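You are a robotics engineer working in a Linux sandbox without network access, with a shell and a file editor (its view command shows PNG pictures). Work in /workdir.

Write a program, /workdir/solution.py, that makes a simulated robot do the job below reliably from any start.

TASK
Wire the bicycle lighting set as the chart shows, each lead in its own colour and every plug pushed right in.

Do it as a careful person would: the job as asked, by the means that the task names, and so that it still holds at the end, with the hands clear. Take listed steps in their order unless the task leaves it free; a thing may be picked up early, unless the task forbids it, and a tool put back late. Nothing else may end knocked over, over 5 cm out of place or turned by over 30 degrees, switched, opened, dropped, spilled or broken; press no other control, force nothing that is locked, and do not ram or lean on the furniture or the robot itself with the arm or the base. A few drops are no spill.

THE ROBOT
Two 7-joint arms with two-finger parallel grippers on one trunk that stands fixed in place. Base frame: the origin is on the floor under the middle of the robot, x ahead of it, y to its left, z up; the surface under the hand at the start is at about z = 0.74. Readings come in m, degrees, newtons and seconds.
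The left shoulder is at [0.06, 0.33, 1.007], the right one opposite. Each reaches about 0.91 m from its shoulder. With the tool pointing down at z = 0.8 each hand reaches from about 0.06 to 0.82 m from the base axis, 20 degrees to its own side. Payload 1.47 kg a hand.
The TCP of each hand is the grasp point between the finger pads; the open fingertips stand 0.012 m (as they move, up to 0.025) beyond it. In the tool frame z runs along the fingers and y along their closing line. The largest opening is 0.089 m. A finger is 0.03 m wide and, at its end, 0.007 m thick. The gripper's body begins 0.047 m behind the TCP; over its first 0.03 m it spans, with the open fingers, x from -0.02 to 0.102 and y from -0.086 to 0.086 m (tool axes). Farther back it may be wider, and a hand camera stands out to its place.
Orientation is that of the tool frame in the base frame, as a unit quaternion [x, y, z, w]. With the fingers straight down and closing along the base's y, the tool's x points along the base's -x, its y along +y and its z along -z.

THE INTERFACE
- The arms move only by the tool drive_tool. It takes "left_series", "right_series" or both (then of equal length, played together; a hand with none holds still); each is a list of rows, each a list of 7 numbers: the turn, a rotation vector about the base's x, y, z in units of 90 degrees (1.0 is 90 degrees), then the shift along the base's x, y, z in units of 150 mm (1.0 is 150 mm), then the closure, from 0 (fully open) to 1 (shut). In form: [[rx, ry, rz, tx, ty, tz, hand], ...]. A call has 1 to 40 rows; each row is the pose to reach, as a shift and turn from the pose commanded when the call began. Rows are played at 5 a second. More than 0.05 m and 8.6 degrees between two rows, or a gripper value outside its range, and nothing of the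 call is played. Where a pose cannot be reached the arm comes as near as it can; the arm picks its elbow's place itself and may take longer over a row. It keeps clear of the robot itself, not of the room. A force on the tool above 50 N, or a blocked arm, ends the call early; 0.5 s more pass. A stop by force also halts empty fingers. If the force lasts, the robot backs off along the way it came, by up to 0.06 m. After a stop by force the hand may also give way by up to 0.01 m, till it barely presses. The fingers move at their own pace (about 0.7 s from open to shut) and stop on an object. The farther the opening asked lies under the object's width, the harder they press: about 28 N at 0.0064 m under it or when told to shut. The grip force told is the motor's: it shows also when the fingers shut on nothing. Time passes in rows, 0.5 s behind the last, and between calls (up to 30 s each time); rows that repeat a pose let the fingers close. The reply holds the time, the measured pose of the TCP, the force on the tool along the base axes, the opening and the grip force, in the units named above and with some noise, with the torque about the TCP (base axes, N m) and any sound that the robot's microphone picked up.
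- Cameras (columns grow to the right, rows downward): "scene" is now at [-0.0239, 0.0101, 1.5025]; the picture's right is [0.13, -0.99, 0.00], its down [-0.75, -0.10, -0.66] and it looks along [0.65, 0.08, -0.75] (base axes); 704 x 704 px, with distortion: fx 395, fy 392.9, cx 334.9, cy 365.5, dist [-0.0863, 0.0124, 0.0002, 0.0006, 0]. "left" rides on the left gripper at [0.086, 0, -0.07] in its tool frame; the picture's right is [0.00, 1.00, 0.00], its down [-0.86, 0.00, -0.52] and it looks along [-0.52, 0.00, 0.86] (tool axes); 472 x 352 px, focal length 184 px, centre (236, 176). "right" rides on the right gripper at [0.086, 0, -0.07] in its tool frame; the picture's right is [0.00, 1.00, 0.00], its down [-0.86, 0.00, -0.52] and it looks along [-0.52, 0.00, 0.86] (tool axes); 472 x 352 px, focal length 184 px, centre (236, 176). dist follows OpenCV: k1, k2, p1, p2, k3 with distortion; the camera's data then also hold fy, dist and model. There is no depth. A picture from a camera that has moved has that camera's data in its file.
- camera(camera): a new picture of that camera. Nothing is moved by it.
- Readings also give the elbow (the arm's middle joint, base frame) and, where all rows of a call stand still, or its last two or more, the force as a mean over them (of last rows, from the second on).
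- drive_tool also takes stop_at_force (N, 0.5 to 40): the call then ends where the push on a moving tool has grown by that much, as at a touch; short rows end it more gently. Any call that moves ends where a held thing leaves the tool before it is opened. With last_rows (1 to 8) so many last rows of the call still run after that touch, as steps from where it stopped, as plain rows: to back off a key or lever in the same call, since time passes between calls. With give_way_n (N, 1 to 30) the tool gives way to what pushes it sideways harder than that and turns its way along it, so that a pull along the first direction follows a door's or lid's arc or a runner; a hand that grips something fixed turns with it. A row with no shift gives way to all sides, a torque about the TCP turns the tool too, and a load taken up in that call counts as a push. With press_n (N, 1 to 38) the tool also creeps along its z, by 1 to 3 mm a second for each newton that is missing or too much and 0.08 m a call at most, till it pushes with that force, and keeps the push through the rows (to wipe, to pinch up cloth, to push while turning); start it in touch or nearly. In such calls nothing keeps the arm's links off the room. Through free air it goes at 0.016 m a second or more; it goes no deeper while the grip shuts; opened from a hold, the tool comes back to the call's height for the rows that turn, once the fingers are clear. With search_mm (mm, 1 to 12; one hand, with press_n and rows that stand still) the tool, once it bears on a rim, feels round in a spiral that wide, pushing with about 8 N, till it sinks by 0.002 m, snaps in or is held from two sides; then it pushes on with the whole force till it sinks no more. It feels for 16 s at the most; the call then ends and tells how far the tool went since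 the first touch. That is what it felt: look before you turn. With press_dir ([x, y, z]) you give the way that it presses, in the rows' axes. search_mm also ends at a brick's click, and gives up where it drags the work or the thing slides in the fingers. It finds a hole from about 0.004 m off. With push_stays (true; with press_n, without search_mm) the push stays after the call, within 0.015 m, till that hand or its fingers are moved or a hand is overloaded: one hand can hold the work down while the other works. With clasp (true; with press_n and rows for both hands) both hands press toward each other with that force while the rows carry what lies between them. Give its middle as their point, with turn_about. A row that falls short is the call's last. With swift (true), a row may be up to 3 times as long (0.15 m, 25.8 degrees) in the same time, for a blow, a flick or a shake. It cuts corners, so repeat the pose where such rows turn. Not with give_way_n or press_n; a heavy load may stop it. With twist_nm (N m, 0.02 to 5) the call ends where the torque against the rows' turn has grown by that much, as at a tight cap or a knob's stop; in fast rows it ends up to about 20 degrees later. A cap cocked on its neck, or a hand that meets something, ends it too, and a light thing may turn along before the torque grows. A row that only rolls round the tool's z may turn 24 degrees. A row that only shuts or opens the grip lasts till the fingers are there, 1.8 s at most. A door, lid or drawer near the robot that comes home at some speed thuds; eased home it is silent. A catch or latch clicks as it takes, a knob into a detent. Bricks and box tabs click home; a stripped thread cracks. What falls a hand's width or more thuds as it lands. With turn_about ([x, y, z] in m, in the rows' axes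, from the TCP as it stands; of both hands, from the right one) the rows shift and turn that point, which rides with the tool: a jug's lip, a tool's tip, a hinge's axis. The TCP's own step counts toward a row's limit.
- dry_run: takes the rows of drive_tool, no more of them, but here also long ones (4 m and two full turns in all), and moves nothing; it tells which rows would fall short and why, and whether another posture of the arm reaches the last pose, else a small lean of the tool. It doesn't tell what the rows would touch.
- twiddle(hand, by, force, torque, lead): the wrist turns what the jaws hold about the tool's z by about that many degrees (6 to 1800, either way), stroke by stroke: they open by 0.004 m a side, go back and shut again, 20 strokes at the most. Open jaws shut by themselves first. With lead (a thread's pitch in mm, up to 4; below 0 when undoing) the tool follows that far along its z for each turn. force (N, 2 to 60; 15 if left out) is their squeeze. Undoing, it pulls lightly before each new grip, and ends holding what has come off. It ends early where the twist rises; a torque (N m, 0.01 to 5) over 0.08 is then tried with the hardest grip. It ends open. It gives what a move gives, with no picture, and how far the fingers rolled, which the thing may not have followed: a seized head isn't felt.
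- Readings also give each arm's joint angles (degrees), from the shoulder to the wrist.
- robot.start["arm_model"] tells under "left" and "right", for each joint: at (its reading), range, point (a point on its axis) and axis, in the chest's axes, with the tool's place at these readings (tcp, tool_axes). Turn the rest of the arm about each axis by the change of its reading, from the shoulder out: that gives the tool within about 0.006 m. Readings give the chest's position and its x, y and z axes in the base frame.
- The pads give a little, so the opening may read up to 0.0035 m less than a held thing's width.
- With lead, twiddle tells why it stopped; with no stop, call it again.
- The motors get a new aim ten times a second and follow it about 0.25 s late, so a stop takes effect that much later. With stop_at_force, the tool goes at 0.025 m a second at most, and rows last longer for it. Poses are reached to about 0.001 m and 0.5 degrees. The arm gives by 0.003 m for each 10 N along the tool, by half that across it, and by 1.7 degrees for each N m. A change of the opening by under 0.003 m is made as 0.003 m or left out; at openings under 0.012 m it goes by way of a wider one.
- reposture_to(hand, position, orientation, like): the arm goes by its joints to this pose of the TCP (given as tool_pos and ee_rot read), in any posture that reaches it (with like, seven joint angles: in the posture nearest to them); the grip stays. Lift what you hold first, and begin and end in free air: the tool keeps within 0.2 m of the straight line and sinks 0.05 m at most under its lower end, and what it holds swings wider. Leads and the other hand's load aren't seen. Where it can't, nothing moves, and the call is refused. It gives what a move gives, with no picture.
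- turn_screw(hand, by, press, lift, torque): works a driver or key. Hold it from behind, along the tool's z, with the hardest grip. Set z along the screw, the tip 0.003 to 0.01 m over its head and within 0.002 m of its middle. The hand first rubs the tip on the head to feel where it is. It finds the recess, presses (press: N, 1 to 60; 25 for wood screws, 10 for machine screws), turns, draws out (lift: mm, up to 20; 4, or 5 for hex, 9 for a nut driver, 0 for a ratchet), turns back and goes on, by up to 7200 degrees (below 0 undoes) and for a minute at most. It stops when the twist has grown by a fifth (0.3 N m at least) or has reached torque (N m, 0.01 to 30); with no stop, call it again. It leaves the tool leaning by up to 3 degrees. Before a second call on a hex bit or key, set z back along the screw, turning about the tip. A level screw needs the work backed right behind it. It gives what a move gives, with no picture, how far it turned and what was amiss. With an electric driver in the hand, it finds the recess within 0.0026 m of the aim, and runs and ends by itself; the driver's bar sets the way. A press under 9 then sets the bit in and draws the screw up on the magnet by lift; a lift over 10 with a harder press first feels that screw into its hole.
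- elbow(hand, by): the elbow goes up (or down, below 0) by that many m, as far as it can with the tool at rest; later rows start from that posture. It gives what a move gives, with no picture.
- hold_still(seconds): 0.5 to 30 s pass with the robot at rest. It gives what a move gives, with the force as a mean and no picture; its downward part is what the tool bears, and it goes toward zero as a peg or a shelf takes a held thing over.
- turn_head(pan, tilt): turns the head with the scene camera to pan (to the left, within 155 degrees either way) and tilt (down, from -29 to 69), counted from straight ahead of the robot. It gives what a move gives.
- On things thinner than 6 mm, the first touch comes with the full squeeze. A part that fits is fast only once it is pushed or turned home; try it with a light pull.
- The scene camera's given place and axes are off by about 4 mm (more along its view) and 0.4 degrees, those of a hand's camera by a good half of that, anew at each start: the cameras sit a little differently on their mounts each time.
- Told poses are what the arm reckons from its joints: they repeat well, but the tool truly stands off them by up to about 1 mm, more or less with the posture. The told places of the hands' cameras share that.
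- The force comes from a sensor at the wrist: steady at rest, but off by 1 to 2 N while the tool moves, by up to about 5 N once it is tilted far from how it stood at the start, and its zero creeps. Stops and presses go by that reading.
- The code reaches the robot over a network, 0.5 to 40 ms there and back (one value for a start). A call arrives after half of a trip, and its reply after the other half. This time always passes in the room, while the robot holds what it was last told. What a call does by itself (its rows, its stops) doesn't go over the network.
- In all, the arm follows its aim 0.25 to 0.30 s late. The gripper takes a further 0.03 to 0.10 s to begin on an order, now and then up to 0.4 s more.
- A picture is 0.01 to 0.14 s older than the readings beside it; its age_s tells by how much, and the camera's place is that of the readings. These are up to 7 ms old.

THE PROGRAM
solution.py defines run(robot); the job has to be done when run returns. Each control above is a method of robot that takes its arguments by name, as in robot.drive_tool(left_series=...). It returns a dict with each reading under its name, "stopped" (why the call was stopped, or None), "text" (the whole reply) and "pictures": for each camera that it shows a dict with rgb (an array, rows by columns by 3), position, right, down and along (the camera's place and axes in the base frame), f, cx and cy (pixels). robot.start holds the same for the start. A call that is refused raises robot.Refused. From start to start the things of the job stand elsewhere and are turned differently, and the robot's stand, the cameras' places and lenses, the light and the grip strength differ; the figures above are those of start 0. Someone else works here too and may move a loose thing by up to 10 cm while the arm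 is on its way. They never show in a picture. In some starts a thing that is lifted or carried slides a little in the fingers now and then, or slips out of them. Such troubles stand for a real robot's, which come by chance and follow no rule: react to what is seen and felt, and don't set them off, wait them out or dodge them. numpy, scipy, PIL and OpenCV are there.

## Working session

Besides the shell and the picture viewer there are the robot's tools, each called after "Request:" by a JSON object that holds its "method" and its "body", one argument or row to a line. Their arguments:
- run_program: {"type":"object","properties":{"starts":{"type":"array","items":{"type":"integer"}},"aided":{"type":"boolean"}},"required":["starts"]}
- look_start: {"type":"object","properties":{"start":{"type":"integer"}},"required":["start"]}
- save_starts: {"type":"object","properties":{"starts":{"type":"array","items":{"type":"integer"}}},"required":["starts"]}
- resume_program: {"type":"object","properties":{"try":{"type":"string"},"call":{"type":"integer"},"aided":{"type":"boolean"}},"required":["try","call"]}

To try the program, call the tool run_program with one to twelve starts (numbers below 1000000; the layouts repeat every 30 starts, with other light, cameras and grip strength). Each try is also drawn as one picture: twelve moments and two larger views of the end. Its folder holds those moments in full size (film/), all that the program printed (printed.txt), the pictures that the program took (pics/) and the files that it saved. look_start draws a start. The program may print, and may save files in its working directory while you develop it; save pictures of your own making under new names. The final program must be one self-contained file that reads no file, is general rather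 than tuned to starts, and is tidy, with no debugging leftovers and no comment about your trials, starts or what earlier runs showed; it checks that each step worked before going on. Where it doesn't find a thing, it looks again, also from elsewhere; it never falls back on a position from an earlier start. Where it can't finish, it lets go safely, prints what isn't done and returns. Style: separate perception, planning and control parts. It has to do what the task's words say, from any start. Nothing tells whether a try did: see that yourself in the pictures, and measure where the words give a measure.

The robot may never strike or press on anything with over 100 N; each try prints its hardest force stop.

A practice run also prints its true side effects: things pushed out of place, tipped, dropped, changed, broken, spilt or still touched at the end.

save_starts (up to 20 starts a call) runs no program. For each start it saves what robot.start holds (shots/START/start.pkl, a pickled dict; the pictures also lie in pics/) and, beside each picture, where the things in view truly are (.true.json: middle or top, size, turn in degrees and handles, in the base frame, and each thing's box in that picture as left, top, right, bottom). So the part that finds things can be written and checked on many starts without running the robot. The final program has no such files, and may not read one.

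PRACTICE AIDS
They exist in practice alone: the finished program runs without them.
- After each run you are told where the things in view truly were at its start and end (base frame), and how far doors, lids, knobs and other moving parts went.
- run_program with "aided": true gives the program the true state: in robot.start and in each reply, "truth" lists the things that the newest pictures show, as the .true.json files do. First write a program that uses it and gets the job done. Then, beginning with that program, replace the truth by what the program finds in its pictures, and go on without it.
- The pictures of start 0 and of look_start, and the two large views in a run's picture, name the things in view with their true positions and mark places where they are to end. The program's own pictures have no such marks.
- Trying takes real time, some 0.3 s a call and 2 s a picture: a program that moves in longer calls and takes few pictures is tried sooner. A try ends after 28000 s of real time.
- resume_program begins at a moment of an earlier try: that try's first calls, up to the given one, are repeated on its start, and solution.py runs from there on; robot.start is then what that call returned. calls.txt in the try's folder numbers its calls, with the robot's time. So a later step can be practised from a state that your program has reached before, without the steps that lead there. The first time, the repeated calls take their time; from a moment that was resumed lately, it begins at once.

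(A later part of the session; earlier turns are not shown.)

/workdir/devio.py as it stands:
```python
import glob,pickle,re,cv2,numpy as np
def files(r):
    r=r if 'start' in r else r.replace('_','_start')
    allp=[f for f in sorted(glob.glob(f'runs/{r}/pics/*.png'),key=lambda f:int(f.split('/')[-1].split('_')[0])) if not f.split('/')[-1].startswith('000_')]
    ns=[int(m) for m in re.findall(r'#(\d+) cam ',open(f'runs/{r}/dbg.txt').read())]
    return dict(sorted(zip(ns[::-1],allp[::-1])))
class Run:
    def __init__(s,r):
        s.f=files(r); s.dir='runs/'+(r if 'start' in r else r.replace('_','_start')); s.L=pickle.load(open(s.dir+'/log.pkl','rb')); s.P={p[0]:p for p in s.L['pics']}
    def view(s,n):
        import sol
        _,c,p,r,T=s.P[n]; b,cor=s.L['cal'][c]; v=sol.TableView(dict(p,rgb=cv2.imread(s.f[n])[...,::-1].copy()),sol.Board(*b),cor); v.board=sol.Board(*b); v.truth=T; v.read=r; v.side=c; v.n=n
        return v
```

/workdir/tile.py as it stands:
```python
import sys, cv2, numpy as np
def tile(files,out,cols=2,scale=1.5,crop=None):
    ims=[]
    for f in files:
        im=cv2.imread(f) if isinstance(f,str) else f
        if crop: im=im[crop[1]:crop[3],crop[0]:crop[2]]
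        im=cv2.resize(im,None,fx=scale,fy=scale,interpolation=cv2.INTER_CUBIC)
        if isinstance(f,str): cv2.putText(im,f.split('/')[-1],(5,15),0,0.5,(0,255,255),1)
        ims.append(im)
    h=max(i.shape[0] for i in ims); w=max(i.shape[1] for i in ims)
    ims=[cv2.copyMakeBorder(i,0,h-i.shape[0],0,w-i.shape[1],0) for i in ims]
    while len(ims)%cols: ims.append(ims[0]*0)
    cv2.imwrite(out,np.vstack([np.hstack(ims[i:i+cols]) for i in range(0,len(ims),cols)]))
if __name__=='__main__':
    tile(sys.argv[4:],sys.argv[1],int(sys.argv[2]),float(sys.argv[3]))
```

View /workdir/v/a.png

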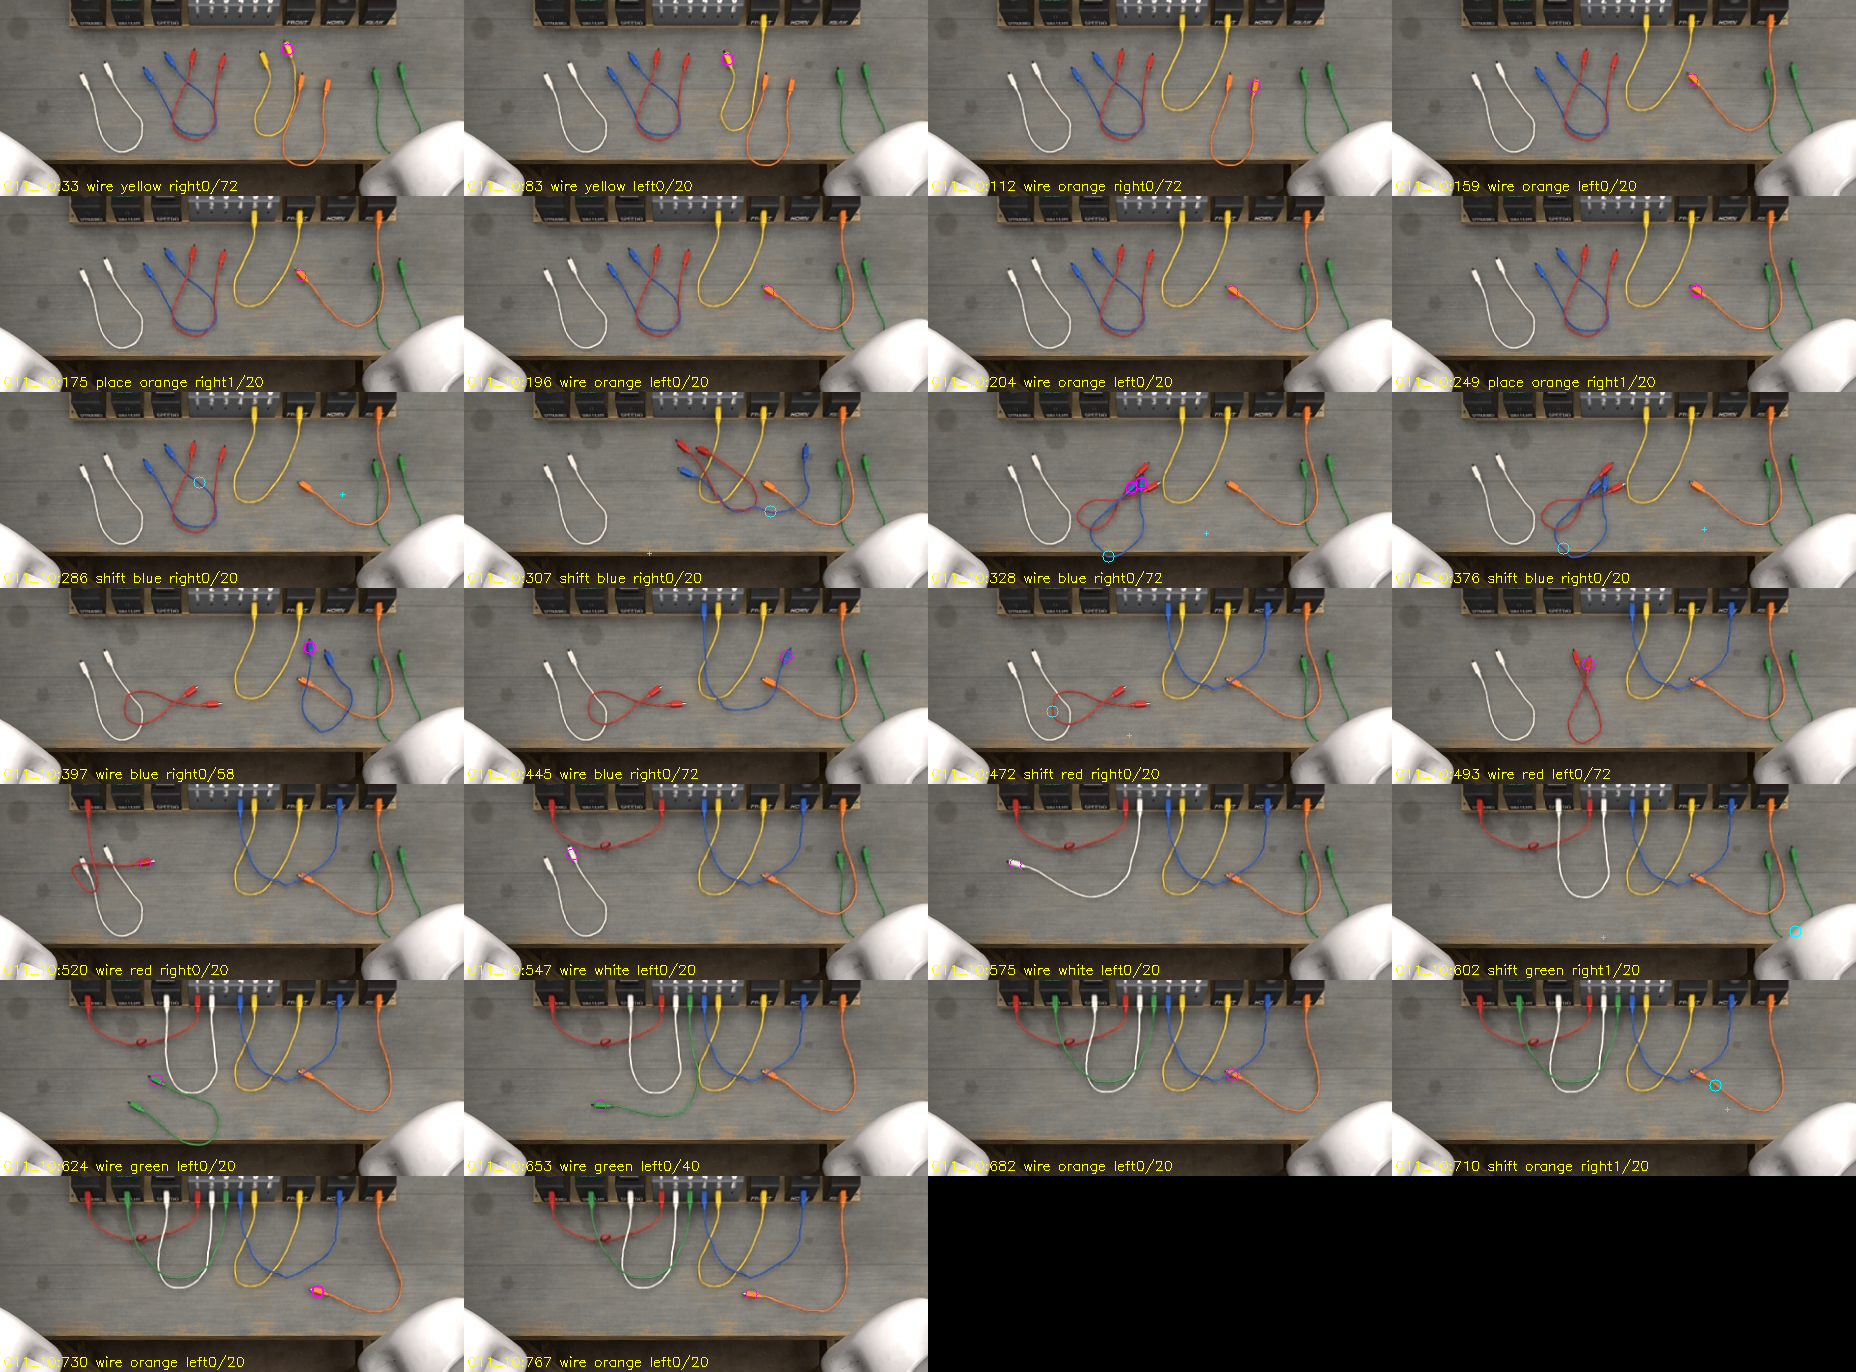

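```bash
cd /workdir; cat dev_trace.py; grep -h "dry" runs/011_start*/dbg.txt | grep -i "short" | cut -c1-700 | head -30; sed -n '/#159 cam/,/#168/p' runs/011_start10/dbg.txt | cut -c1-400
```

```text
for n in('calibrate','seating_gap','measure_cord','surroundings'): trace(sol,n)
trace(sol,'measure_plug',extra=lambda a,r:tr(a[1],r))
trace(sol.Planner,'order'); trace(sol.Planner,'putting_back')
trace(sol.Job,'survey',extra=lambda a,r:' '.join(fmt(l) for l in r.leads.values() if l.loose))
for n in('wire','place','shift','inspect','let_go'): trace(sol.Job,n,True)
trace(sol.Job,'pick')
trace(sol.Job,'push_home',extra=lambda a,r:'short %s'%(((a[2].position-a[1].pose.position)*1000).round(1)))
trace(sol.Arm,'reach_down')
  #164 dry [('left hand would fall short', 'row 3 (row 3: the arm is stretched; short by 0.022 m and 0.0 degrees; another posture of the arm reaches the last pose)')]
  #172 dry [('left hand would fall short', 'row 3 (row 3: the arm is stretched; short by 0.021 m and 0.0 degrees; another posture of the arm reaches the last pose)')]
  #201 dry [('left hand would fall short', 'row 3 (row 3: the arm is stretched; short by 0.01 m and 0.0 degrees; another posture of the arm reaches the last pose)')]
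  #209 dry [('left hand would fall short', 'row 3 (row 3: the arm is stretched; short by 0.01 m and 0.0 degrees; another posture of the arm reaches the last pose)')]
  #238 dry [('left hand would fall short', 'row 3 (row 3: the arm is stretched; short by 0.01 m and 0.0 degrees; another posture of the arm reaches the last pose)')]
  #246 dry [('left hand would fall short', 'row 2 (row 2: the arm is stretched; short by 0.01 m and 0.0 degrees; another posture of the arm reaches the last pose)')]
  #275 dry [('left hand would fall short', 'row 2 (row 2: the arm is stretched; short by 0.009 m and 0.0 degrees; another posture of the arm reaches the last pose)')]
  #283 dry [('left hand would fall short', 'row 3 (row 3: the arm is stretched; short by 0.008 m and 0.0 degrees; another posture of the arm reaches the last pose)')]
  #687 dry [('left hand would fall short', 'row 3 (row 3: the arm is stretched; short by 0.011 m and 0.0 degrees; another posture of the arm reaches the last pose)')]
  #695 dry [('left hand would fall short', 'row 3 (row 3: the arm is stretched; short by 0.011 m and 0.0 degrees; another posture of the arm reaches the last pose)')]
  #735 dry [('left hand would fall short', 'row 3 (row 3: the arm is stretched; short by 0.007 m and 0.0 degrees; another posture of the arm reaches the last pose)')]
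  #743 dry [('left hand would fall short', 'row 3 (row 3: the arm is stretched; short by 0.008 m and 0.0 degrees; another posture of the arm reaches the last pose)')]
  #377 dry [('right hand would fall short', 'row 1 (row 1: the arm is stretched; short by 0.032 m and 3.0 degrees; another posture of the arm reaches the last pose)')]
  #159 cam scene
survey [] ->  red[[(534.9,47.1,746.5 y-9.5 p0.0), (523.3,-26.3,746.5 y-16.2 p0.0)] [None, None] -- n72] white[[(504.8,257.2,746.5 y24.0 p0.0), (477.4,316.4,746.5 y26.5 p0.0)] [None, None] -- n71] green[[(500.4,-473.1,746.5 y10.8 p0.0), (486.8,-407.8,746.5 y13.8 p0.0)] [None, None] -- n69] blue[[(529.8,103.1,746.5 y32.8 p0.0), (492.6,157.0,746.5 y33.0 p0.0)] [None, None] -- n71] orange[[(594.1,-402
order [, ] -> [orange, blue, red, white, green] 
wire [, Wiring(orange, left0/20, (480.9,-223.5,746.5 y44.2 p0.0), 8)]
  #160 t269 drive l  p [439.8, 600.4, 959.8] F [-0.3, -0.2, 0.4] w 22.1 J [-70, -5, 35, 124, -150]  
  #161 t272 repos l {'like': [40, 46, 20, 60, -15, 76, -78]} p [483.5, -189.3, 930.0] F [-0.3, 0.1, 0.1] w 22.1 J [39, 46, 21, 59, -78]  
  #162 t274 drive l  p [516.4, -189.1, 852.9] F [-0.3, 0.2, 0.3] w 22.1 J [39, 55, 20, 56, -80]  
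  #163 cam left
  #164 dry [('left hand would fall short', 'row 3 (row 3: the arm is stretched; short by 0.022 m and 0.0 degrees; another posture of the arm reaches the last pose)')]
>>> trying again: the left arm can't carry the orange plug that way
let_go []
  #165 t276 drive l  p [483.4, -188.8, 929.7] F [-0.2, 0.2, -0.1] w 22.1 J [39, 46, 21, 58, -78]  
  #166 t280 repos l {'like': [-75, -7, 40, 123, 5, 63, -153]} p [440.1, 600.1, 959.7] F [-0.1, 0.1, 0.2] w 22.1 J [-70, -5, 35, 124, -150]  
  #167 cam scene
survey [] ->  red[[(534.6,46.9,746.5 y-11.2 p0.0), (523.3,-26.5,746.5 y-16.8 p0.0)] [None, None] -- n71] white[[(505.2,257.4,746.5 y24.0 p0.0), (477.4,316.6,746.5 y26.5 p0.0)] [None, None] -- n71] green[[(500.2,-473.1,746.5 y10.0 p0.0), (486.8,-407.8,746.5 y13.2 p0.0)] [None, None] -- n69] blue[[(529.8,103.1,746.5 y32.8 p0.0), (492.6,157.0,746.5 y32.5 p0.0)] [None, None] -- n71] orange[[(594.1,-40
order [, ] -> [orange, blue, red, white, green] 
wire [, Wiring(orange, left0/20, (480.5,-223.5,746.5 y44.8 p0.0), 8)]
  #168 t284 drive l  p [440.1, 600.0, 959.7] F [-0.2, 0.1, 0.1] w 22.1 J [-70, -5, 35, 124, -150]  
```

```bash
cd /workdir; for r in 6 7 8 11 13; do echo == $r; python lg.py 011_$r | cut -c1-220; done
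```

```text
== 6
 => chart: 1 - red - DYNAMO => chart: 2 - white - SPEEDOMETER => chart: 3 - green - BATTERY => chart: 4 - blue - HORN => chart: 5 - yellow - FRONT LAMP => chart: 6 - orange - REAR LAMP
S33 W(white, left0/20, (460,278,746 y34), 4  True short [-0.9  1.1  0.1] => white plug is in
S60 W(white, left0/20, (428,275,746 y83), 2  True short [-2.8  1.3  0.6] => white plug is in
S90 W(yellow, right0/58, (492,-199,746 y1), 9  True short [-1.5 -0.5  1.1] => yellow plug is in
S120 W(yellow, right0/72, (491,-132,746 y21), 7  True short [ 0.2 -0.6  0. ] => yellow plug is in
S148 S(orange right1/20 (353,-308,742 y105) end (316,-524,773 y82) 
S169 W(orange, right0/72, (519,-527,746 y-17), 8  True short [-0.2 -0.6  0.2] => orange plug is in
S196 W(orange, right0/72, (453,-505,746 y-75), 11  True short [-1.  -0.6  0. ] => orange plug is in => it found no way there; nothing moved
S224 S(blue right0/20 (273,165,742 y-105) end (300,277,773 y-132) 
S245 S(blue right0/20 (281,233,742 y-67) end (319,-453,773 y-58) 
S267 W(blue, right0/72, (461,-558,746 y-32), 10  True short [-0.3 -0.6  0.1] => blue plug is in
S295 W(blue, right0/20, (435,-414,746 y-53), 6 L True short [-1.2 -0.5  0. ] => blue plug is in
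S323 S(red left1/20 (334,-43,742 y-89) end (327,144,773 y-92)  short1.6
S344 W(red, left0/20, (523,108,746 y2), 3  True short [-0.5  0.9  0.1] => red plug is in
S372 W(red, left0/58, (522,186,746 y36), 0  True short [-3.5  1.   1.4] => red plug is in
S401 S(green right0/20 (390,-312,742 y-108) end (318,-88,773 y-4)  short1.6
S422 W(green, left0/20, (391,91,746 y82), 5  [F#442 -13.6, 3.1, 4.0] True short [-4.6  1.3  0.4] => green plug is in
S453 W(green, left0/20, (318,112,746 y99), 1  True short [-2.2  1.2 -0.2] => green plug is in
S453 inspect [] => all leads are in
== 7
 => chart: 1 - red - DYNAMO => chart: 2 - white - SPEEDOMETER => chart: 3 - green - BATTERY => chart: 4 - blue - HORN => chart: 5 - yellow - FRONT LAMP => chart: 6 - orange - REAR LAMP
S33 W(yellow, right0/20, (554,-88,746 y0), 9  True short [-0.3  0.7  0.1] => yellow plug is in
S60 W(yellow, left0/20, (552,-22,746 y2), 7  True short [-0.1  0.3 -0.1] => yellow plug is in
S87 W(orange, right0/20, (619,-164,746 y-2), 8  True short [-0.6  0.7 -0.4] => orange plug is in
S113 W(orange, right0/58, (617,-229,746 y-26), 11  True short [-1.1  0.8  1.1] => orange plug is in
S142 S(blue left0/20 (413,236,742 y92) end (307,-40,773 y98) 
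S163 W(blue, right0/40, (508,-41,746 y9), 10  True short [-0.4  0.7  0.1] => blue plug is in
S190 W(blue, left0/20, (494,36,746 y55), 6  True short [-1.2  0.5  1.4] => blue plug is in
S220 W(red, left0/72, (590,121,746 y-8), 0  True short [-2.2  0.5  1.3] => red plug is in
S248 P(red, right0/20, (570,89,746 y-67), (535,105,746 y10) 
S269 W(red, left0/72, (575,122,746 y-38), 3  True short [-0.1  0.  -0.4] => red plug is in
S297 W(white, left0/58, (510,379,746 y15), 4 H True short [-0.4  0.  -0.2] => white plug is in
S324 W(white, left0/40, (499,421,746 y85), 2  True short [0.6 0.2 0.2] => white plug is in
S351 S(green left1/20 (322,-192,742 y-122) end (396,328,773 y-139) 
S372 W(green, right0/20, (536,179,746 y-37), 5 => the right arm can't carry the green plug that
S380 W(green, left0/72, (536,180,746 y-36), 5 HL True short [-2.1  0.3  2. ] => green plug is in
S413 W(green, left0/58, (587,333,746 y51), 1  True short [-0.3  0.1  0.2] => green plug is in
S413 inspect [] => all leads are in
== 8
 => chart: 1 - red - DYNAMO => chart: 2 - white - SPEEDOMETER => chart: 3 - green - BATTERY => chart: 4 - blue - HORN => chart: 5 - yellow - FRONT LAMP => chart: 6 - orange - REAR LAMP
S33 S(yellow right0/20 (426,-31,742 y-58) end (375,-35,773 y-63) 
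S54 W(yellow, right0/20, (560,-95,746 y-17), 9 HL short8.0 => the fingers met something beside the yellow p
S72 W(yellow, right0/20, (555,-5,746 y-10), 7  True short [-0.5  0.5  0.2] => yellow plug is in
S99 W(yellow, right0/20, (568,-101,746 y-34), 9 L short7.9 => the fingers met something beside the yellow p
S116 S(yellow right0/20 (524,-67,745 y-28) end (449,-37,773 y-20) 
S136 W(yellow, right0/20, (481,-85,746 y-65), 9  True short [0.9 0.7 0.4] => yellow plug is in
S164 S(orange right1/20 (373,-239,742 y115) end (417,-164,773 y78) 
S185 W(orange, right0/20, (625,-164,746 y-14), 8  True short [-0.4  0.4  0.2] => orange plug is in
S212 W(orange, right0/58, (601,-245,746 y-44), 11  True short [-0.7  0.5  1.3] => orange plug is in
S240 S(blue left1/20 (371,292,742 y-130) end (357,93,773 y-82) 
S261 W(blue, right0/20, (559,92,746 y12), 10  True short [-0.1  0.6  0.1] => blue plug is in
S288 W(blue, left0/20, (527,136,746 y90), 6 L True short [-2.4 -0.5  1.6] => blue plug is in
S317 W(white, left0/58, (662,354,746 y7), 4  True short [-0.2 -0.5 -0.1] => white plug is in
S345 S(white left0/20 (619,354,745 y49) end (574,294,773 y47) 
S365 W(white, left0/40, (608,337,746 y53), 2  True short [ 0.2 -0.6 -0.2] => white plug is in
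S392 S(red left1/20 (367,54,742 y-101) end (417,273,773 y-82) 
S413 W(red, left0/20, (613,273,746 y12), 3  True short [-0.6 -0.3  0.3] => red plug is in
S441 W(red, left0/72, (599,345,746 y44), 0  True short [ 0.2 -0.3  0.3] => red plug is in
S468 S(green right1/20 (460,-357,742 y101) end (419,-148,773 y172) 
S489 W(green, left0/58, (419,53,746 y76), 1  True short [ 0.6 -0.6  0.2] => green plug is in
S515 P(green, right0/20, (550,46,746 y-60), (555,44,746 y0) 
S536 P(green, right0/20, (574,50,746 y-56), (570,59,746 y0) 
S557 W(green, left0/72, (587,65,746 y-46), 5  True short [-0.2 -0.2  0.8] => green plug is in
S557 inspect [] False short [-3.9 -0.5  1.1] => all leads are in
== 11
 => chart: 1 - red - DYNAMO => chart: 2 - white - SPEEDOMETER => chart: 3 - green - BATTERY => chart: 4 - blue - HORN => chart: 5 - yellow - FRONT LAMP => chart: 6 - orange - REAR LAMP
S33 W(orange, right0/72, (585,-290,746 y-9), 11  True short [-0.2 -0.6 -0.1] => orange plug is in
S59 W(orange, right0/72, (597,-232,746 y20), 8  True short [-0.  -0.5  0. ] => orange plug is in
S86 S(yellow right1/20 (405,-253,742 y137) end (377,-60,773 y92) 
S107 W(yellow, right0/40, (570,-141,746 y-16), 9 CHL => the fingers can't get at the yellow plug
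S119 W(yellow, right0/20, (567,-24,746 y-6), 7  True short [-0.2 -0.5  0. ] => yellow plug is in
S145 W(yellow, right0/40, (570,-143,746 y-5), 9 CHL => the fingers can't get at the yellow plug
S157 S(yellow right0/20 (516,-137,745 y-0) end (426,-137,773 y3)  short1.6
S177 W(yellow, right0/40, (510,-177,746 y-45), 9 CH => the fingers can't get at the yellow plug
S189 S(yellow right0/20 (470,-139,745 y-41) end (425,-109,773 y-36) 
S209 W(yellow, right0/40, (468,-155,746 y-54), 9  True short [-1.8 -0.3  0.9] => yellow plug is in
S237 S(blue right0/20 (385,170,742 y-107) end (317,-90,773 y-92)  short1.6
S258 W(blue, right0/58, (529,-119,746 y-1), 10 L True short [-0.1 -0.4 -0.2] => blue plug is in
S285 W(blue, left0/20, (508,-43,746 y51), 6  True short [-0.7  0.7  0. ] => blue plug is in
S313 S(red right0/20 (527,-149,742 y-39) end (331,93,773 y-134) HL => the fingers didn't shut on the red cord alone
S332 S(red right1/20 (521,-152,742 y144) end (319,-9,773 y85) 
S353 W(red, left0/58, (491,89,746 y31), 0  True short [-1.7  0.9  0. ] => red plug is in
S380 W(red, right0/20, (525,32,746 y-70), 3  True short [-1.4 -0.5  0.5] => red plug is in
S409 S(white left0/20 (376,249,742 y124) end (317,-15,773 y92) 
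S430 W(white, left0/20, (517,28,746 y0), 2  True short [-0.6  0.7  1.2] => white plug is in
S459 W(white, right0/20, (511,-69,746 y-48), 4  True short [-1.1 -0.7  0.6] => white plug is in
S488 S(green right1/20 (295,-470,742 y119) end (348,-239,773 y158) 
S509 W(green, left0/40, (361,-46,746 y67), 1  True short [-1.5  0.6  0.1] => green plug is in
S535 W(green, right0/20, (491,-47,746 y-67), 5  True short [-2.3 -0.7  0.5] => green plug is in
S535 inspect [] => all leads are in
== 13
 => chart: 1 - red - DYNAMO => chart: 2 - white - SPEEDOMETER => chart: 3 - green - BATTERY => chart: 4 - blue - HORN => chart: 5 - yellow - FRONT LAMP => chart: 6 - orange - REAR LAMP
S33 S(yellow right0/20 (349,-105,742 y-66) end (378,-50,773 y-92) 
S54 S(yellow right0/20 (373,-38,742 y-104) end (383,-15,773 y-111) 
S75 W(yellow, left0/20, (584,4,746 y-1), 7  True short [ 0.4 -0.1 -0.2] => yellow plug is in
S103 W(yellow, right0/20, (554,-95,746 y-5), 9  True short [-0.5 -0.7  0.2] => yellow plug is in
S130 S(orange right0/20 (392,-71,742 y-119) end (366,-165,773 y-97) 
S151 W(orange, right0/20, (569,-164,746 y-10), 8  True short [ 0.1 -0.8  0.1] => orange plug is in
S178 W(orange, right0/58, (551,-234,746 y-21), 11  True short [-2.6 -0.6  1.6] => orange plug is in
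S206 S(blue right0/20 (342,269,742 y-102) end (379,-185,773 y-81) 
S227 S(blue right0/20 (382,-149,742 y-125) end (391,-151,773 y-131) 
S248 W(blue, right0/20, (585,-133,746 y2), 6  True short [ 0.3 -0.8 -0.2] => blue plug is in
S275 W(blue, right0/40, (526,-192,746 y-53), 10  => the fingers didn't shut on the blue plug alon
S293 W(blue, right0/40, (526,-190,746 y-54), 10  => the fingers didn't shut on the blue plug alon
S311 W(blue, right0/40, (526,-191,746 y-55), 10  True short [-0.3 -0.7 -0.9] => blue plug is in
S338 W(white, left0/72, (484,347,746 y-1), 4  True short [ 0.3 -0.4  0.1] => white plug is in
S366 W(white, left0/40, (490,401,746 y83), 2  True short [-1.7 -0.5  1.1] => white plug is in
S395 S(red left0/20 (394,9,742 y102) end (378,294,773 y92) 
S416 W(red, left0/40, (574,250,746 y2), 3  True short [ 0.  -0.1  0.3] => red plug is in
S444 W(red, left0/72, (578,317,746 y33), 0  True short [-0.5 -0.4  0. ] => red plug is in
S471 S(green left0/20 (263,-201,742 y67) end (381,294,773 y69) 
S493 W(green, left0/72, (559,192,746 y-17), 5  True short [ 0.8 -0.3  1.9] [F#531 -12.9, 4.0, 2.7] False short [-4.7 -0.2  2.5] => green plug is in
S542 W(green, left0/58, (571,334,746 y55), 1  True short [-0.7 -0.3  0.1] => green plug is in
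S542 inspect [] => all leads are in
```

```bash
cd /workdir; for r in runs/011_start*; do echo $r $(grep -o "seating_gap.*" $r/dbg.txt | sed -E 's/.*\[, ([a-z]+).*-> *([^ ]+).*/\1:\2/' | cut -c1,2,4- | awk -F: '{printf "%s:%.1f ",substr($1,1,1),$2*1000}'); done; grep -n -B6 -A8 "no way there" runs/011_start6/dbg.txt | cut -c1-200 | grep -v survey; sed -n '/#275 cam/,/#330/p' runs/011_start13/dbg.txt | cut -c1-220 | grep -v "survey\|order"
```

```text
runs/011_start10 s:0.0 s:0.0 s:0.0 s:0.0 s:0.0 s:0.0 s:0.0 s:0.0 s:0.0 s:0.0 s:0.0 s:0.0 s:0.0 s:0.0 s:0.0 s:0.0 s:0.0 s:0.0 s:0.0 s:0.0 s:0.0 s:0.0 s:0.0 s:0.0 s:0.0 s:0.0 s:0.0 s:0.0 s:0.0 s:0.0
runs/011_start11 s:0.0 s:0.0 s:0.0 s:0.0 s:0.0 s:0.0 s:0.0 s:0.0 s:0.0 s:0.0 s:0.0 s:0.0 s:0.0 s:0.0 s:0.0 s:0.0 s:0.0 s:0.0 s:0.0 s:0.0 s:0.0 s:0.0 s:0.0 s:0.0
runs/011_start12 s:0.0 s:0.0 s:0.0 s:0.0 s:0.0 s:0.0 s:0.0 s:0.0 s:0.0 s:0.0 s:0.0 s:0.0 s:0.0 s:0.0 s:0.0 s:0.0 s:0.0 s:0.0 s:0.0 s:0.0 s:0.0 s:0.0 s:0.0 s:0.0 s:0.0
runs/011_start13 s:0.0 s:0.0 s:0.0 s:0.0 s:0.0 s:0.0 s:0.0 s:0.0 s:0.0 s:0.0 s:0.0 s:0.0 s:0.0 s:0.0 s:0.0 s:0.0 s:0.0 s:0.0 s:0.0 s:0.0 s:0.0 s:0.0 s:0.0 s:0.0 s:0.0
runs/011_start14 s:0.0 s:0.0 s:0.0 s:0.0 s:0.0 s:0.0 s:0.0 s:0.0 s:0.0 s:0.0 s:0.0 s:0.0 s:0.0 s:0.0 s:0.0 s:0.0 s:0.0 s:0.0 s:0.0 s:0.0 s:0.0 s:0.0 s:0.0 s:0.0
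runs/011_start2 s:0.0 s:0.0 s:0.0 s:0.0 s:0.0 s:0.0 s:0.0 s:0.0 s:0.0 s:0.0 s:0.0 s:0.0 s:0.0 s:0.0 s:0.0 s:0.0 s:0.0 s:0.0 s:0.0 s:0.0 s:0.0 s:0.0 s:0.0 s:0.0
runs/011_start4 s:0.0 s:0.0 s:0.0 s:0.0 s:0.0 s:0.0 s:0.0 s:0.0 s:0.0 s:0.0 s:0.0 s:0.0 s:0.0 s:0.0 s:0.0 s:0.0 s:0.0 s:0.0 s:0.0 s:0.0 s:0.0 s:0.0 s:0.0 s:0.0 s:0.0 s:0.0 s:0.0
runs/011_start5 s:0.0 s:0.0 s:0.0 s:0.0 s:0.0 s:0.0 s:0.0 s:0.0 s:0.0 s:0.0 s:0.0 s:0.0 s:0.0 s:0.0 s:0.0 s:0.0 s:0.0 s:0.0 s:0.0 s:0.0 s:0.0 s:0.0 s:0.0 s:0.0
runs/011_start6 s:0.0 s:0.0 s:0.0 s:0.0 s:0.0 s:0.0 s:0.0 s:0.0 s:0.0 s:0.0 s:0.0 s:0.0 s:0.0 s:0.0 s:0.0 s:0.0 s:0.0 s:0.0 s:0.0 s:0.0 s:0.0 s:0.0 s:0.0 s:0.0
runs/011_start7 s:0.0 s:0.0 s:0.0 s:0.0 s:0.0 s:0.0 s:0.0 s:0.0 s:0.0 s:0.0 s:0.0 s:0.0 s:0.0 s:0.0 s:0.0 s:0.0 s:0.0 s:0.0 s:0.0 s:0.0 s:0.0 s:0.0 s:0.0 s:0.0
runs/011_start8 s:0.0 s:0.0 s:0.0 s:0.0 s:0.0 s:0.0 s:0.0 s:0.0 s:0.0 s:0.0 s:0.0 s:0.0 s:0.0 s:0.0 s:0.0 s:0.0 s:0.0 s:0.0 s:0.0 s:0.0 s:0.0 s:0.0 s:0.0 s:0.0 s:0.0
runs/011_start9
290-  #218 t441 drive r  p [589.6, -451.2, 802.7] F [-0.1, 0.1, 0.4] w 22.1 J [-67, 41, 58, 114, -162]  
291-  #219 t444 drive r {'stop_': 4} p [590.3, -449.8, 861.3] F [0.1, -0.1, 0.4] w 22.1 J [-70, 36, 65, 112, -166]  
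292-  #220 cam right
293-seating_gap [V220, orange, (594.0,-450.7,780.0 y0.0 p0.0)] -> 2.602e-18 
294->>> orange plug is in
295-  #221 t446 drive r  p [522.2, -449.7, 929.6] F [0.1, -0.2, 0.4] w 22.1 J [-100, 33, 94, 122, -167]  
296:  #222 reposture_to REFUSED it found no way there; nothing moved
297:>>> trying again: it found no way there; nothing moved
298-let_go []
299-  #223 t448 repos r {'like': [-75, -7, 40, 123, 5, 63, -153]} p [440.1, -600.4, 960.8] F [0.4, 0.3, 0.4] w 22.1 J [-73, -5, 38, 124, -150]  
300-  #224 cam scene
302-order [, ] -> [blue, red, green] 
303-shift [, Shift(blue right0/20 (273.4,165.6,742.0 y-105.3 p0.0) end (300.9,277.3,773.0 y-132.1 p0.0))]
304-  #225 t455 drive r  p [439.9, -599.8, 959.7] F [0.3, 0.1, 0.5] w 14.7 J [-73, -5, 38, 124, -150]  
305-  #226 t459 repos r {'like': [46, 7, 20, 117, -3, 56, -7]} p [258.3, 112.6, 930.3] F [0.2, -0.1, 0.6] w 14.7 J [40, 6, 27, 117, -6]  
  #275 cam scene
wire [, Wiring(blue, right0/40, (526.6,-192.3,746.5 y-53.5 p0.0), 10)]
  #276 t643 drive r  p [440.0, -600.6, 960.1] F [0.1, 0.3, 0.0] w 22.1 J [-69, -5, 34, 124, -149]  
  #277 t645 repos r {'like': [-27, 6, 40, 119, -5, 56, -111]} p [532.1, -232.3, 929.9] F [0.0, 0.2, 0.0] w 22.1 J [-26, 6, 39, 118, -112]  
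  #278 t647 drive r  p [555.6, -230.7, 853.1] F [0.0, 0.3, -0.1] w 22.1 J [-22, 18, 36, 118, -105]  
  #279 cam right
  #280 dry []
  #281 t649 drive r  p [565.3, -174.7, 827.3] F [-0.1, 0.2, -0.1] w 22.1 J [-11, 24, 32, 115, -89]  
  #282 cam right
  #283 t651 drive r  p [492.7, -228.7, 827.5] F [0.1, 0.4, -0.1] w 22.1 J [-20, 8, 35, 135, -98]  
  #284 cam right
measure_plug [[V279, V282, V284], blue, (523.9,-194.2,746.5 y-53.8 p0.0)] -> (524.2,-193.3,748.9 y-52.5 p-2.6) TRUTH err [ 1.2 -0.6 -0.1] yaw -52.0 tilt 90 z 0.749
surroundings [[V279, V282, V284], blue, (522.1,-190.6,748.9 y-52.6 p-2.6), 0.0065] -> Surroundings(False, False, False) 
  #285 t652 drive r  p [521.5, -188.9, 823.0] F [-0.2, 0.0, 0.1] w 22.1 J [-16, 17, 35, 125, -95]  
  #286 t654 drive r  p [520.5, -189.2, 791.5] F [-0.2, 0.2, -0.2] w 22.1 J [-14, 21, 32, 126, -92]  
  #287 t655 drive r  p [520.7, -189.2, 791.7] F [-0.1, 0.3, -0.3] w 22.1 J [-14, 21, 32, 126, -92]  
  #288 t657 drive r {'stop_': 3.5} p [521.4, -190.1, 771.2] F [-0.1, 0.2, 0.0] w 22.1 J [-13, 24, 30, 126, -90]  
reach_down [right, (521.2,-189.4,770.3 y-52.6 p3.4), 0.022, None] -> 0.0009102 
  #289 t658 drive r  p [521.4, -190.1, 771.3] F [-0.3, 0.2, 0.1] w 18.4 J [-13, 24, 30, 126, -90]  
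>>> trying again: the fingers didn't shut on the blue plug alone
let_go []
  #290 t659 drive r  p [521.4, -190.1, 771.3] F [-0.2, 0.3, -0.1] w 22.4 J [-13, 24, 30, 126, -90]  
  #291 t666 drive r {'stop_': 4} p [521.4, -190.2, 920.5] F [-0.1, 0.2, 0.0] w 22.4 J [-19, 6, 38, 120, -104]  
  #292 t668 repos r {'like': [-75, -7, 40, 123, 5, 63, -153]} p [438.7, -602.0, 959.6] F [-0.2, 0.0, -0.2] w 22.4 J [-70, -5, 34, 124, -150]  
  #293 cam scene
wire [, Wiring(blue, right0/40, (526.6,-190.8,746.5 y-54.2 p0.0), 10)]
  #294 t672 drive r  p [439.9, -599.7, 960.6] F [0.0, 0.2, 0.0] w 22.4 J [-69, -5, 34, 124, -150]  
  #295 t675 repos r {'like': [-27, 6, 40, 119, -5, 56, -110]} p [531.5, -232.1, 929.8] F [-0.1, 0.3, -0.2] w 22.4 J [-26, 6, 39, 118, -111]  
  #296 t677 drive r  p [555.1, -229.2, 853.1] F [0.1, 0.3, 0.0] w 22.4 J [-22, 18, 36, 118, -104]  
  #297 cam right
  #298 dry []
  #299 t679 drive r  p [566.4, -174.4, 827.7] F [0.1, 0.1, 0.1] w 22.4 J [-11, 24, 32, 114, -89]  
  #300 cam right
  #301 t681 drive r  p [493.2, -226.9, 827.3] F [0.1, 0.2, -0.3] w 22.4 J [-20, 8, 35, 134, -96]  
  #302 cam right
measure_plug [[V297, V300, V302], blue, (524.4,-193.4,746.5 y-55.0 p0.0)] -> (525.0,-192.9,748.5 y-53.5 p-3.6) TRUTH err [ 1.3  0.3 -0.4] yaw -53.0 tilt 90 z 0.749
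surroundings [[V297, V300, V302], blue, (522.9,-190.1,748.5 y-53.5 p-3.6), 0.0065] -> Surroundings(False, False, False) 
  #303 t682 drive r  p [522.0, -189.3, 822.2] F [0.0, 0.3, -0.2] w 22.4 J [-17, 17, 35, 125, -96]  
  #304 t684 drive r  p [522.2, -189.3, 791.9] F [0.2, 0.4, -0.1] w 22.4 J [-15, 21, 33, 126, -92]  
  #305 t684 drive r  p [522.3, -189.2, 792.0] F [0.3, 0.4, -0.2] w 22.4 J [-15, 21, 33, 126, -92]  
  #306 t687 drive r {'stop_': 3.5} p [522.3, -189.1, 770.1] F [0.1, 0.3, -0.2] w 22.4 J [-13, 25, 31, 125, -90]  
reach_down [right, (522.3,-189.2,770.0 y-53.5 p2.4), 0.022, None] -> 0.0001022 
  #307 t688 drive r  p [522.3, -189.1, 770.2] F [0.0, 0.3, 0.0] w 18.4 J [-13, 25, 31, 125, -90]  
>>> trying again: the fingers didn't shut on the blue plug alone
let_go []
  #308 t689 drive r  p [522.3, -189.2, 770.2] F [-0.1, 0.5, -0.1] w 22.1 J [-13, 25, 31, 125, -90]  
  #309 t696 drive r {'stop_': 4} p [522.3, -188.4, 920.3] F [0.0, 0.3, 0.0] w 22.1 J [-19, 6, 38, 119, -103]  
  #310 t698 repos r {'like': [-75, -7, 40, 123, 5, 63, -153]} p [439.0, -600.7, 959.8] F [0.0, 0.2, 0.2] w 22.1 J [-69, -5, 34, 124, -150]  
  #311 cam scene
wire [, Wiring(blue, right0/40, (526.8,-191.1,746.5 y-55.2 p0.0), 10)]
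  #312 t702 drive r  p [440.5, -599.9, 959.7] F [-0.1, 0.2, -0.2] w 22.1 J [-69, -5, 34, 124, -149]  
  #313 t704 repos r {'like': [-27, 6, 40, 119, -5, 56, -109]} p [530.8, -229.2, 930.3] F [-0.1, 0.3, 0.0] w 22.1 J [-25, 6, 38, 118, -109]  
  #314 t706 drive r  p [555.2, -232.7, 852.6] F [-0.2, 0.4, -0.1] w 22.1 J [-22, 18, 35, 118, -104]  
  #315 cam right
  #316 dry []
  #317 t707 drive r  p [566.4, -176.6, 827.7] F [-0.2, 0.3, -0.2] w 22.1 J [-11, 24, 31, 114, -87]  
  #318 cam right
  #319 t709 drive r  p [491.1, -226.2, 827.4] F [0.1, 0.3, -0.2] w 22.1 J [-19, 8, 34, 134, -95]  
  #320 cam right
measure_plug [[V315, V318, V320], blue, (524.0,-193.3,746.5 y-56.8 p0.0)] -> (524.7,-192.9,748.8 y-55.1 p-2.8) TRUTH err [ 1.1  0.1 -0.1] yaw -54.0 tilt 90 z 0.749
surroundings [[V315, V318, V320], blue, (522.7,-190.0,748.8 y-55.1 p-2.8), 0.0065] -> Surroundings(False, False, False) 
  #321 t710 drive r  p [522.1, -187.9, 822.6] F [-0.3, 0.3, -0.2] w 22.1 J [-15, 17, 34, 125, -93]  
  #322 t712 drive r  p [522.4, -189.1, 791.8] F [0.0, 0.4, -0.1] w 22.1 J [-14, 21, 32, 126, -90]  
  #323 t713 drive r  p [522.4, -189.2, 791.9] F [-0.1, 0.4, 0.1] w 22.1 J [-14, 21, 32, 126, -90]  
  #324 t715 drive r {'stop_': 3.5} p [521.6, -188.8, 770.6] F [0.0, 0.4, 0.0] w 22.1 J [-12, 24, 30, 126, -88]  
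reach_down [right, (521.9,-188.8,770.2 y-55.1 p3.2), 0.022, None] -> 0.000368 
  #325 t716 drive r  p [521.7, -188.7, 771.0] F [0.3, 0.5, 1.0] w 13.3 J [-12, 24, 30, 126, -88]  
pick [, Wiring(blue, right0/40, (526.8,-191.1,746.5 y-55.2 p0.0), 10), (648.7,-206.1,780.0 y-0.1 p0.0)] -> [right, Grip(3.9,-22.4,p-5.9)] 
  #326 t725 drive r {'stop_': 5} p [616.3, -206.0, 801.5] F [0.0, 0.4, -0.4] w 13.3 J [-21, 34, 37, 109, -146]  
  #327 t726 drive r  p [624.5, -206.2, 802.9] F [-0.1, 0.5, -0.1] w 13.3 J [-20, 35, 36, 106, -146]  
  #328 t727 drive r  p [624.0, -206.3, 801.9] F [-0.3, 0.5, -0.4] w 13.3 J [-20, 35, 36, 107, -146]  
  #329 t729 drive r {'press': 10} p [635.0, -205.7, 802.8] F [-9.9, -0.1, 5.4] w 13.3 J [-19, 37, 36, 104, -147]  
  #330 t732 drive r {'press': 20} p [639.5, -205.2, 803.2] F [-20.0, -2.0, 9.5] w 13.3 J [-18, 38, 36, 101, -147] snap 
```

```bash
cd /workdir; python - <<'E'
import re,glob
for d in sorted(glob.glob('runs/011_*')):
    t=open(d+'/dbg.txt').read()
    print(d[5:],' '.join(f"{c[0]}{'L' if float(y)>float(0) else 'R'}:{'None' if g=='None' else '%.1f'%(float(g)*1000)}" for v,c,y,g in re.findall(r'seating_gap \[V(\d+), (\w+), \([^,]+,([^,]+),.*-> (\S+)',t)))
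E
grep -n "seating_gap" runs/011_start10/dbg.txt | head -40 | cut -c1-120
```

```text
011_start10 yR:1.0 yR:0.5 yR:-0.8 oR:1.5 oR:0.8 bR:1.8 bR:0.8 bR:0.8 rL:-1.2 rL:0.8 wR:-0.8 wL:-1.2 gR:0.5 gL:-1.0 oR:-1.0 rL:-1.5 gL:-1.0 wL:-1.5 rL:-1.0 wR:-1.2 gR:-1.0 bR:1.0 bR:0.5 yR:0.2 oR:0.0 yR:1.0 yR:0.0 bR:0.0 oR:1.8 oR:0.8
011_start11 oR:0.2 oR:-0.2 yR:-0.2 yR:0.8 bR:0.2 bR:0.2 rL:-1.2 rL:0.5 wL:-0.5 wL:0.5 gL:-0.5 gR:0.2 rL:-1.0 gL:-0.8 wL:-0.2 rL:0.0 wL:0.5 gR:0.2 bR:0.0 yR:-0.2 oR:-0.2 yR:0.5 bR:-0.5 oR:0.2
011_start12 rL:0.0 rL:0.0 yR:0.0 yR:-0.5 oR:0.0 oR:-0.5 bR:0.2 bR:-0.8 wL:0.2 wL:0.5 gL:0.0 gL:-0.2 rL:0.2 gL:-0.2 wL:1.0 wL:-0.8 rL:-0.2 wL:-0.2 gL:-0.2 bR:0.2 yR:-0.2 oR:0.0 yR:-0.5 bR:0.5 oR:-0.5
011_start13 yR:0.0 yR:-0.5 oR:-0.2 oR:-0.2 bL:-0.2 bR:0.5 wL:0.2 wL:0.2 rL:0.2 rL:-1.2 gL:1.0 gL:0.0 gL:-0.2 rL:-1.5 gL:-1.0 wL:0.2 rL:0.0 wL:-0.5 gL:0.8 bL:0.5 yR:0.2 oR:-0.2 yR:-0.2 bR:0.8 oR:-0.5
011_start14 yR:-0.8 yR:-0.5 oR:-0.5 oR:-1.0 bR:-1.0 bR:0.8 rL:-1.0 rL:-0.2 wL:-0.5 wL:-0.2 gL:0.2 gL:-1.0 rL:-0.5 gL:-1.0 wL:0.2 rL:-0.2 wL:-0.2 gL:-0.5 bR:0.8 yR:-0.2 oR:-0.8 yR:-0.5 bR:-0.5 oR:-0.8
011_start2 yR:0.5 yR:0.2 oR:0.0 oR:-0.5 bR:0.0 bR:0.0 rL:-0.5 rL:0.0 wL:0.0 wL:0.0 gL:-0.5 gL:0.0 rL:0.0 gL:0.2 wL:-0.2 rL:0.0 wL:0.2 gL:0.2 bR:-0.5 yR:0.5 oR:-0.2 yR:-0.2 bR:0.0 oR:-0.8
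011_start4 yR:-0.2 yR:0.0 oR:-0.2 oR:-0.2 bR:-0.2 bL:0.0 rL:-1.8 rL:-0.2 wL:1.0 wL:0.0 wL:0.5 gL:-0.8 gL:0.0 rL:-1.8 gL:-0.2 wL:1.2 wL:0.2 rL:-0.2 wL:1.2 wL:1.0 gL:0.8 bL:-1.0 yR:0.2 oR:-0.5 yR:0.0 bR:-1.0 oR:-0.5
011_start5 yR:-0.5 yR:-1.0 oR:0.0 oR:0.0 bR:-0.5 bR:-0.5 rL:-0.2 rR:-1.0 wL:0.0 wR:-0.2 gL:-0.5 gR:0.2 rL:0.2 gL:0.2 wL:0.2 rR:-1.0 wR:0.5 gR:0.2 bR:-0.2 yR:-0.5 oR:-0.8 yR:0.0 bR:-0.8 oR:-0.5
011_start6 wR:-0.5 wL:0.0 yR:0.5 yR:-0.2 oR:-0.2 oR:0.0 bR:-0.8 bR:-0.2 rR:-0.8 rL:-0.5 gR:-0.5 gL:-1.0 rL:-0.5 gL:-0.8 wL:0.2 rR:-0.5 wR:0.2 gR:-0.5 bR:-0.2 yR:-0.2 oR:-0.2 yR:-0.2 bR:-0.2 oR:0.0
011_start7 yR:-0.2 yR:-0.2 oR:-0.5 oR:-0.2 bR:-0.2 bL:0.0 rL:-0.8 rL:-0.5 wL:-0.2 wL:-0.5 gL:-0.2 gL:-1.0 rL:-0.5 gL:-0.8 wL:-0.2 rL:-0.5 wL:0.0 gL:0.0 bL:0.0 yR:0.0 oR:0.0 yR:0.0 bR:-0.2 oR:0.0
011_start8 yR:0.0 yR:0.5 oR:-0.2 oR:0.0 bR:0.0 bL:0.8 wL:-0.2 wL:-0.5 rL:0.0 rL:-0.8 gL:-0.2 gL:0.8 rL:-0.8 gL:-0.8 wL:-0.2 rL:-0.2 wL:-0.2 gL:1.0 gL:-0.8 bL:0.8 yR:-0.2 oR:-0.5 yR:-0.2 bR:-0.2 oR:0.5
011_start9 
77:seating_gap [V60, yellow, (596.1,-212.4,780.0 y-0.1 p0.0)] -> 0.001 
100:seating_gap [V80, yellow, (596.1,-212.4,780.0 y-0.1 p0.0)] -> 0.0005 
139:seating_gap [V109, yellow, (593.0,-103.5,780.0 y-0.2 p0.0)] -> -0.00075 
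176:seating_gap [V136, orange, (595.9,-402.4,780.0 y-0.1 p0.0)] -> 0.0015 
199:seating_gap [V156, orange, (595.9,-402.4,780.0 y-0.1 p0.0)] -> 0.00075 
577:seating_gap [V422, blue, (596.2,-69.4,780.0 y-0.1 p0.0)] -> 0.00175 
600:seating_gap [V442, blue, (596.2,-69.4,780.0 y-0.1 p0.0)] -> 0.00075 
637:seating_gap [V469, blue, (596.0,-307.4,780.0 y-0.1 p0.0)] -> 0.00075 
701:seating_gap [V517, red, (594.1,297.5,780.0 y-0.2 p0.0)] -> -0.00125 
738:seating_gap [V544, red, (596.4,32.6,780.0 y-0.1 p0.0)] -> 0.00075 
776:seating_gap [V572, white, (593.3,-1.5,780.0 y-0.2 p0.0)] -> -0.00075 
813:seating_gap [V599, white, (593.6,107.5,780.0 y-0.2 p0.0)] -> -0.00125 
880:seating_gap [V650, green, (593.2,-35.5,780.0 y-0.2 p0.0)] -> 0.0005 
919:seating_gap [V679, green, (593.8,202.5,780.0 y-0.2 p0.0)] -> -0.001 
1081:seating_gap [V791, orange, (592.9,-137.5,780.0 y-0.2 p0.0)] -> -0.001 
1089:seating_gap [V796, red, (594.1,297.5,780.0 y-0.2 p0.0)] -> -0.0015 
1093:seating_gap [V799, green, (593.8,202.5,780.0 y-0.2 p0.0)] -> -0.001 
1097:seating_gap [V802, white, (593.6,107.5,780.0 y-0.2 p0.0)] -> -0.0015 
1101:seating_gap [V805, red, (593.4,32.5,780.0 y-0.2 p0.0)] -> -0.001 
1105:seating_gap [V808, white, (593.3,-1.5,780.0 y-0.2 p0.0)] -> -0.00125 
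1109:seating_gap [V811, green, (593.2,-35.5,780.0 y-0.2 p0.0)] -> -0.001 
1115:seating_gap [V816, blue, (596.2,-69.4,780.0 y-0.1 p0.0)] -> 0.001 
1141:seating_gap [V839, blue, (596.2,-69.4,780.0 y-0.1 p0.0)] -> 0.0005 
1145:seating_gap [V842, yellow, (596.2,-103.4,780.0 y-0.1 p0.0)] -> 0.00025 
1149:seating_gap [V845, orange, (596.2,-137.4,780.0 y-0.1 p0.0)] -> 2.602e-18 
1153:seating_gap [V848, yellow, (596.1,-212.4,780.0 y-0.1 p0.0)] -> 0.001 
1176:seating_gap [V868, yellow, (596.1,-212.4,780.0 y-0.1 p0.0)] -> 2.602e-18 
1180:seating_gap [V871, blue, (596.0,-307.4,780.0 y-0.1 p0.0)] -> 2.602e-18 
1184:seating_gap [V874, orange, (595.9,-402.4,780.0 y-0.1 p0.0)] -> 0.00175 
1207:seating_gap [V894, orange, (595.9,-402.4,780.0 y-0.1 p0.0)] -> 0.00075 
```

```bash
cd /workdir; python scenes.py 011_11:80-360 011_6:220-330 011_8:30-140 011_8:480-560
```

```text
24
```

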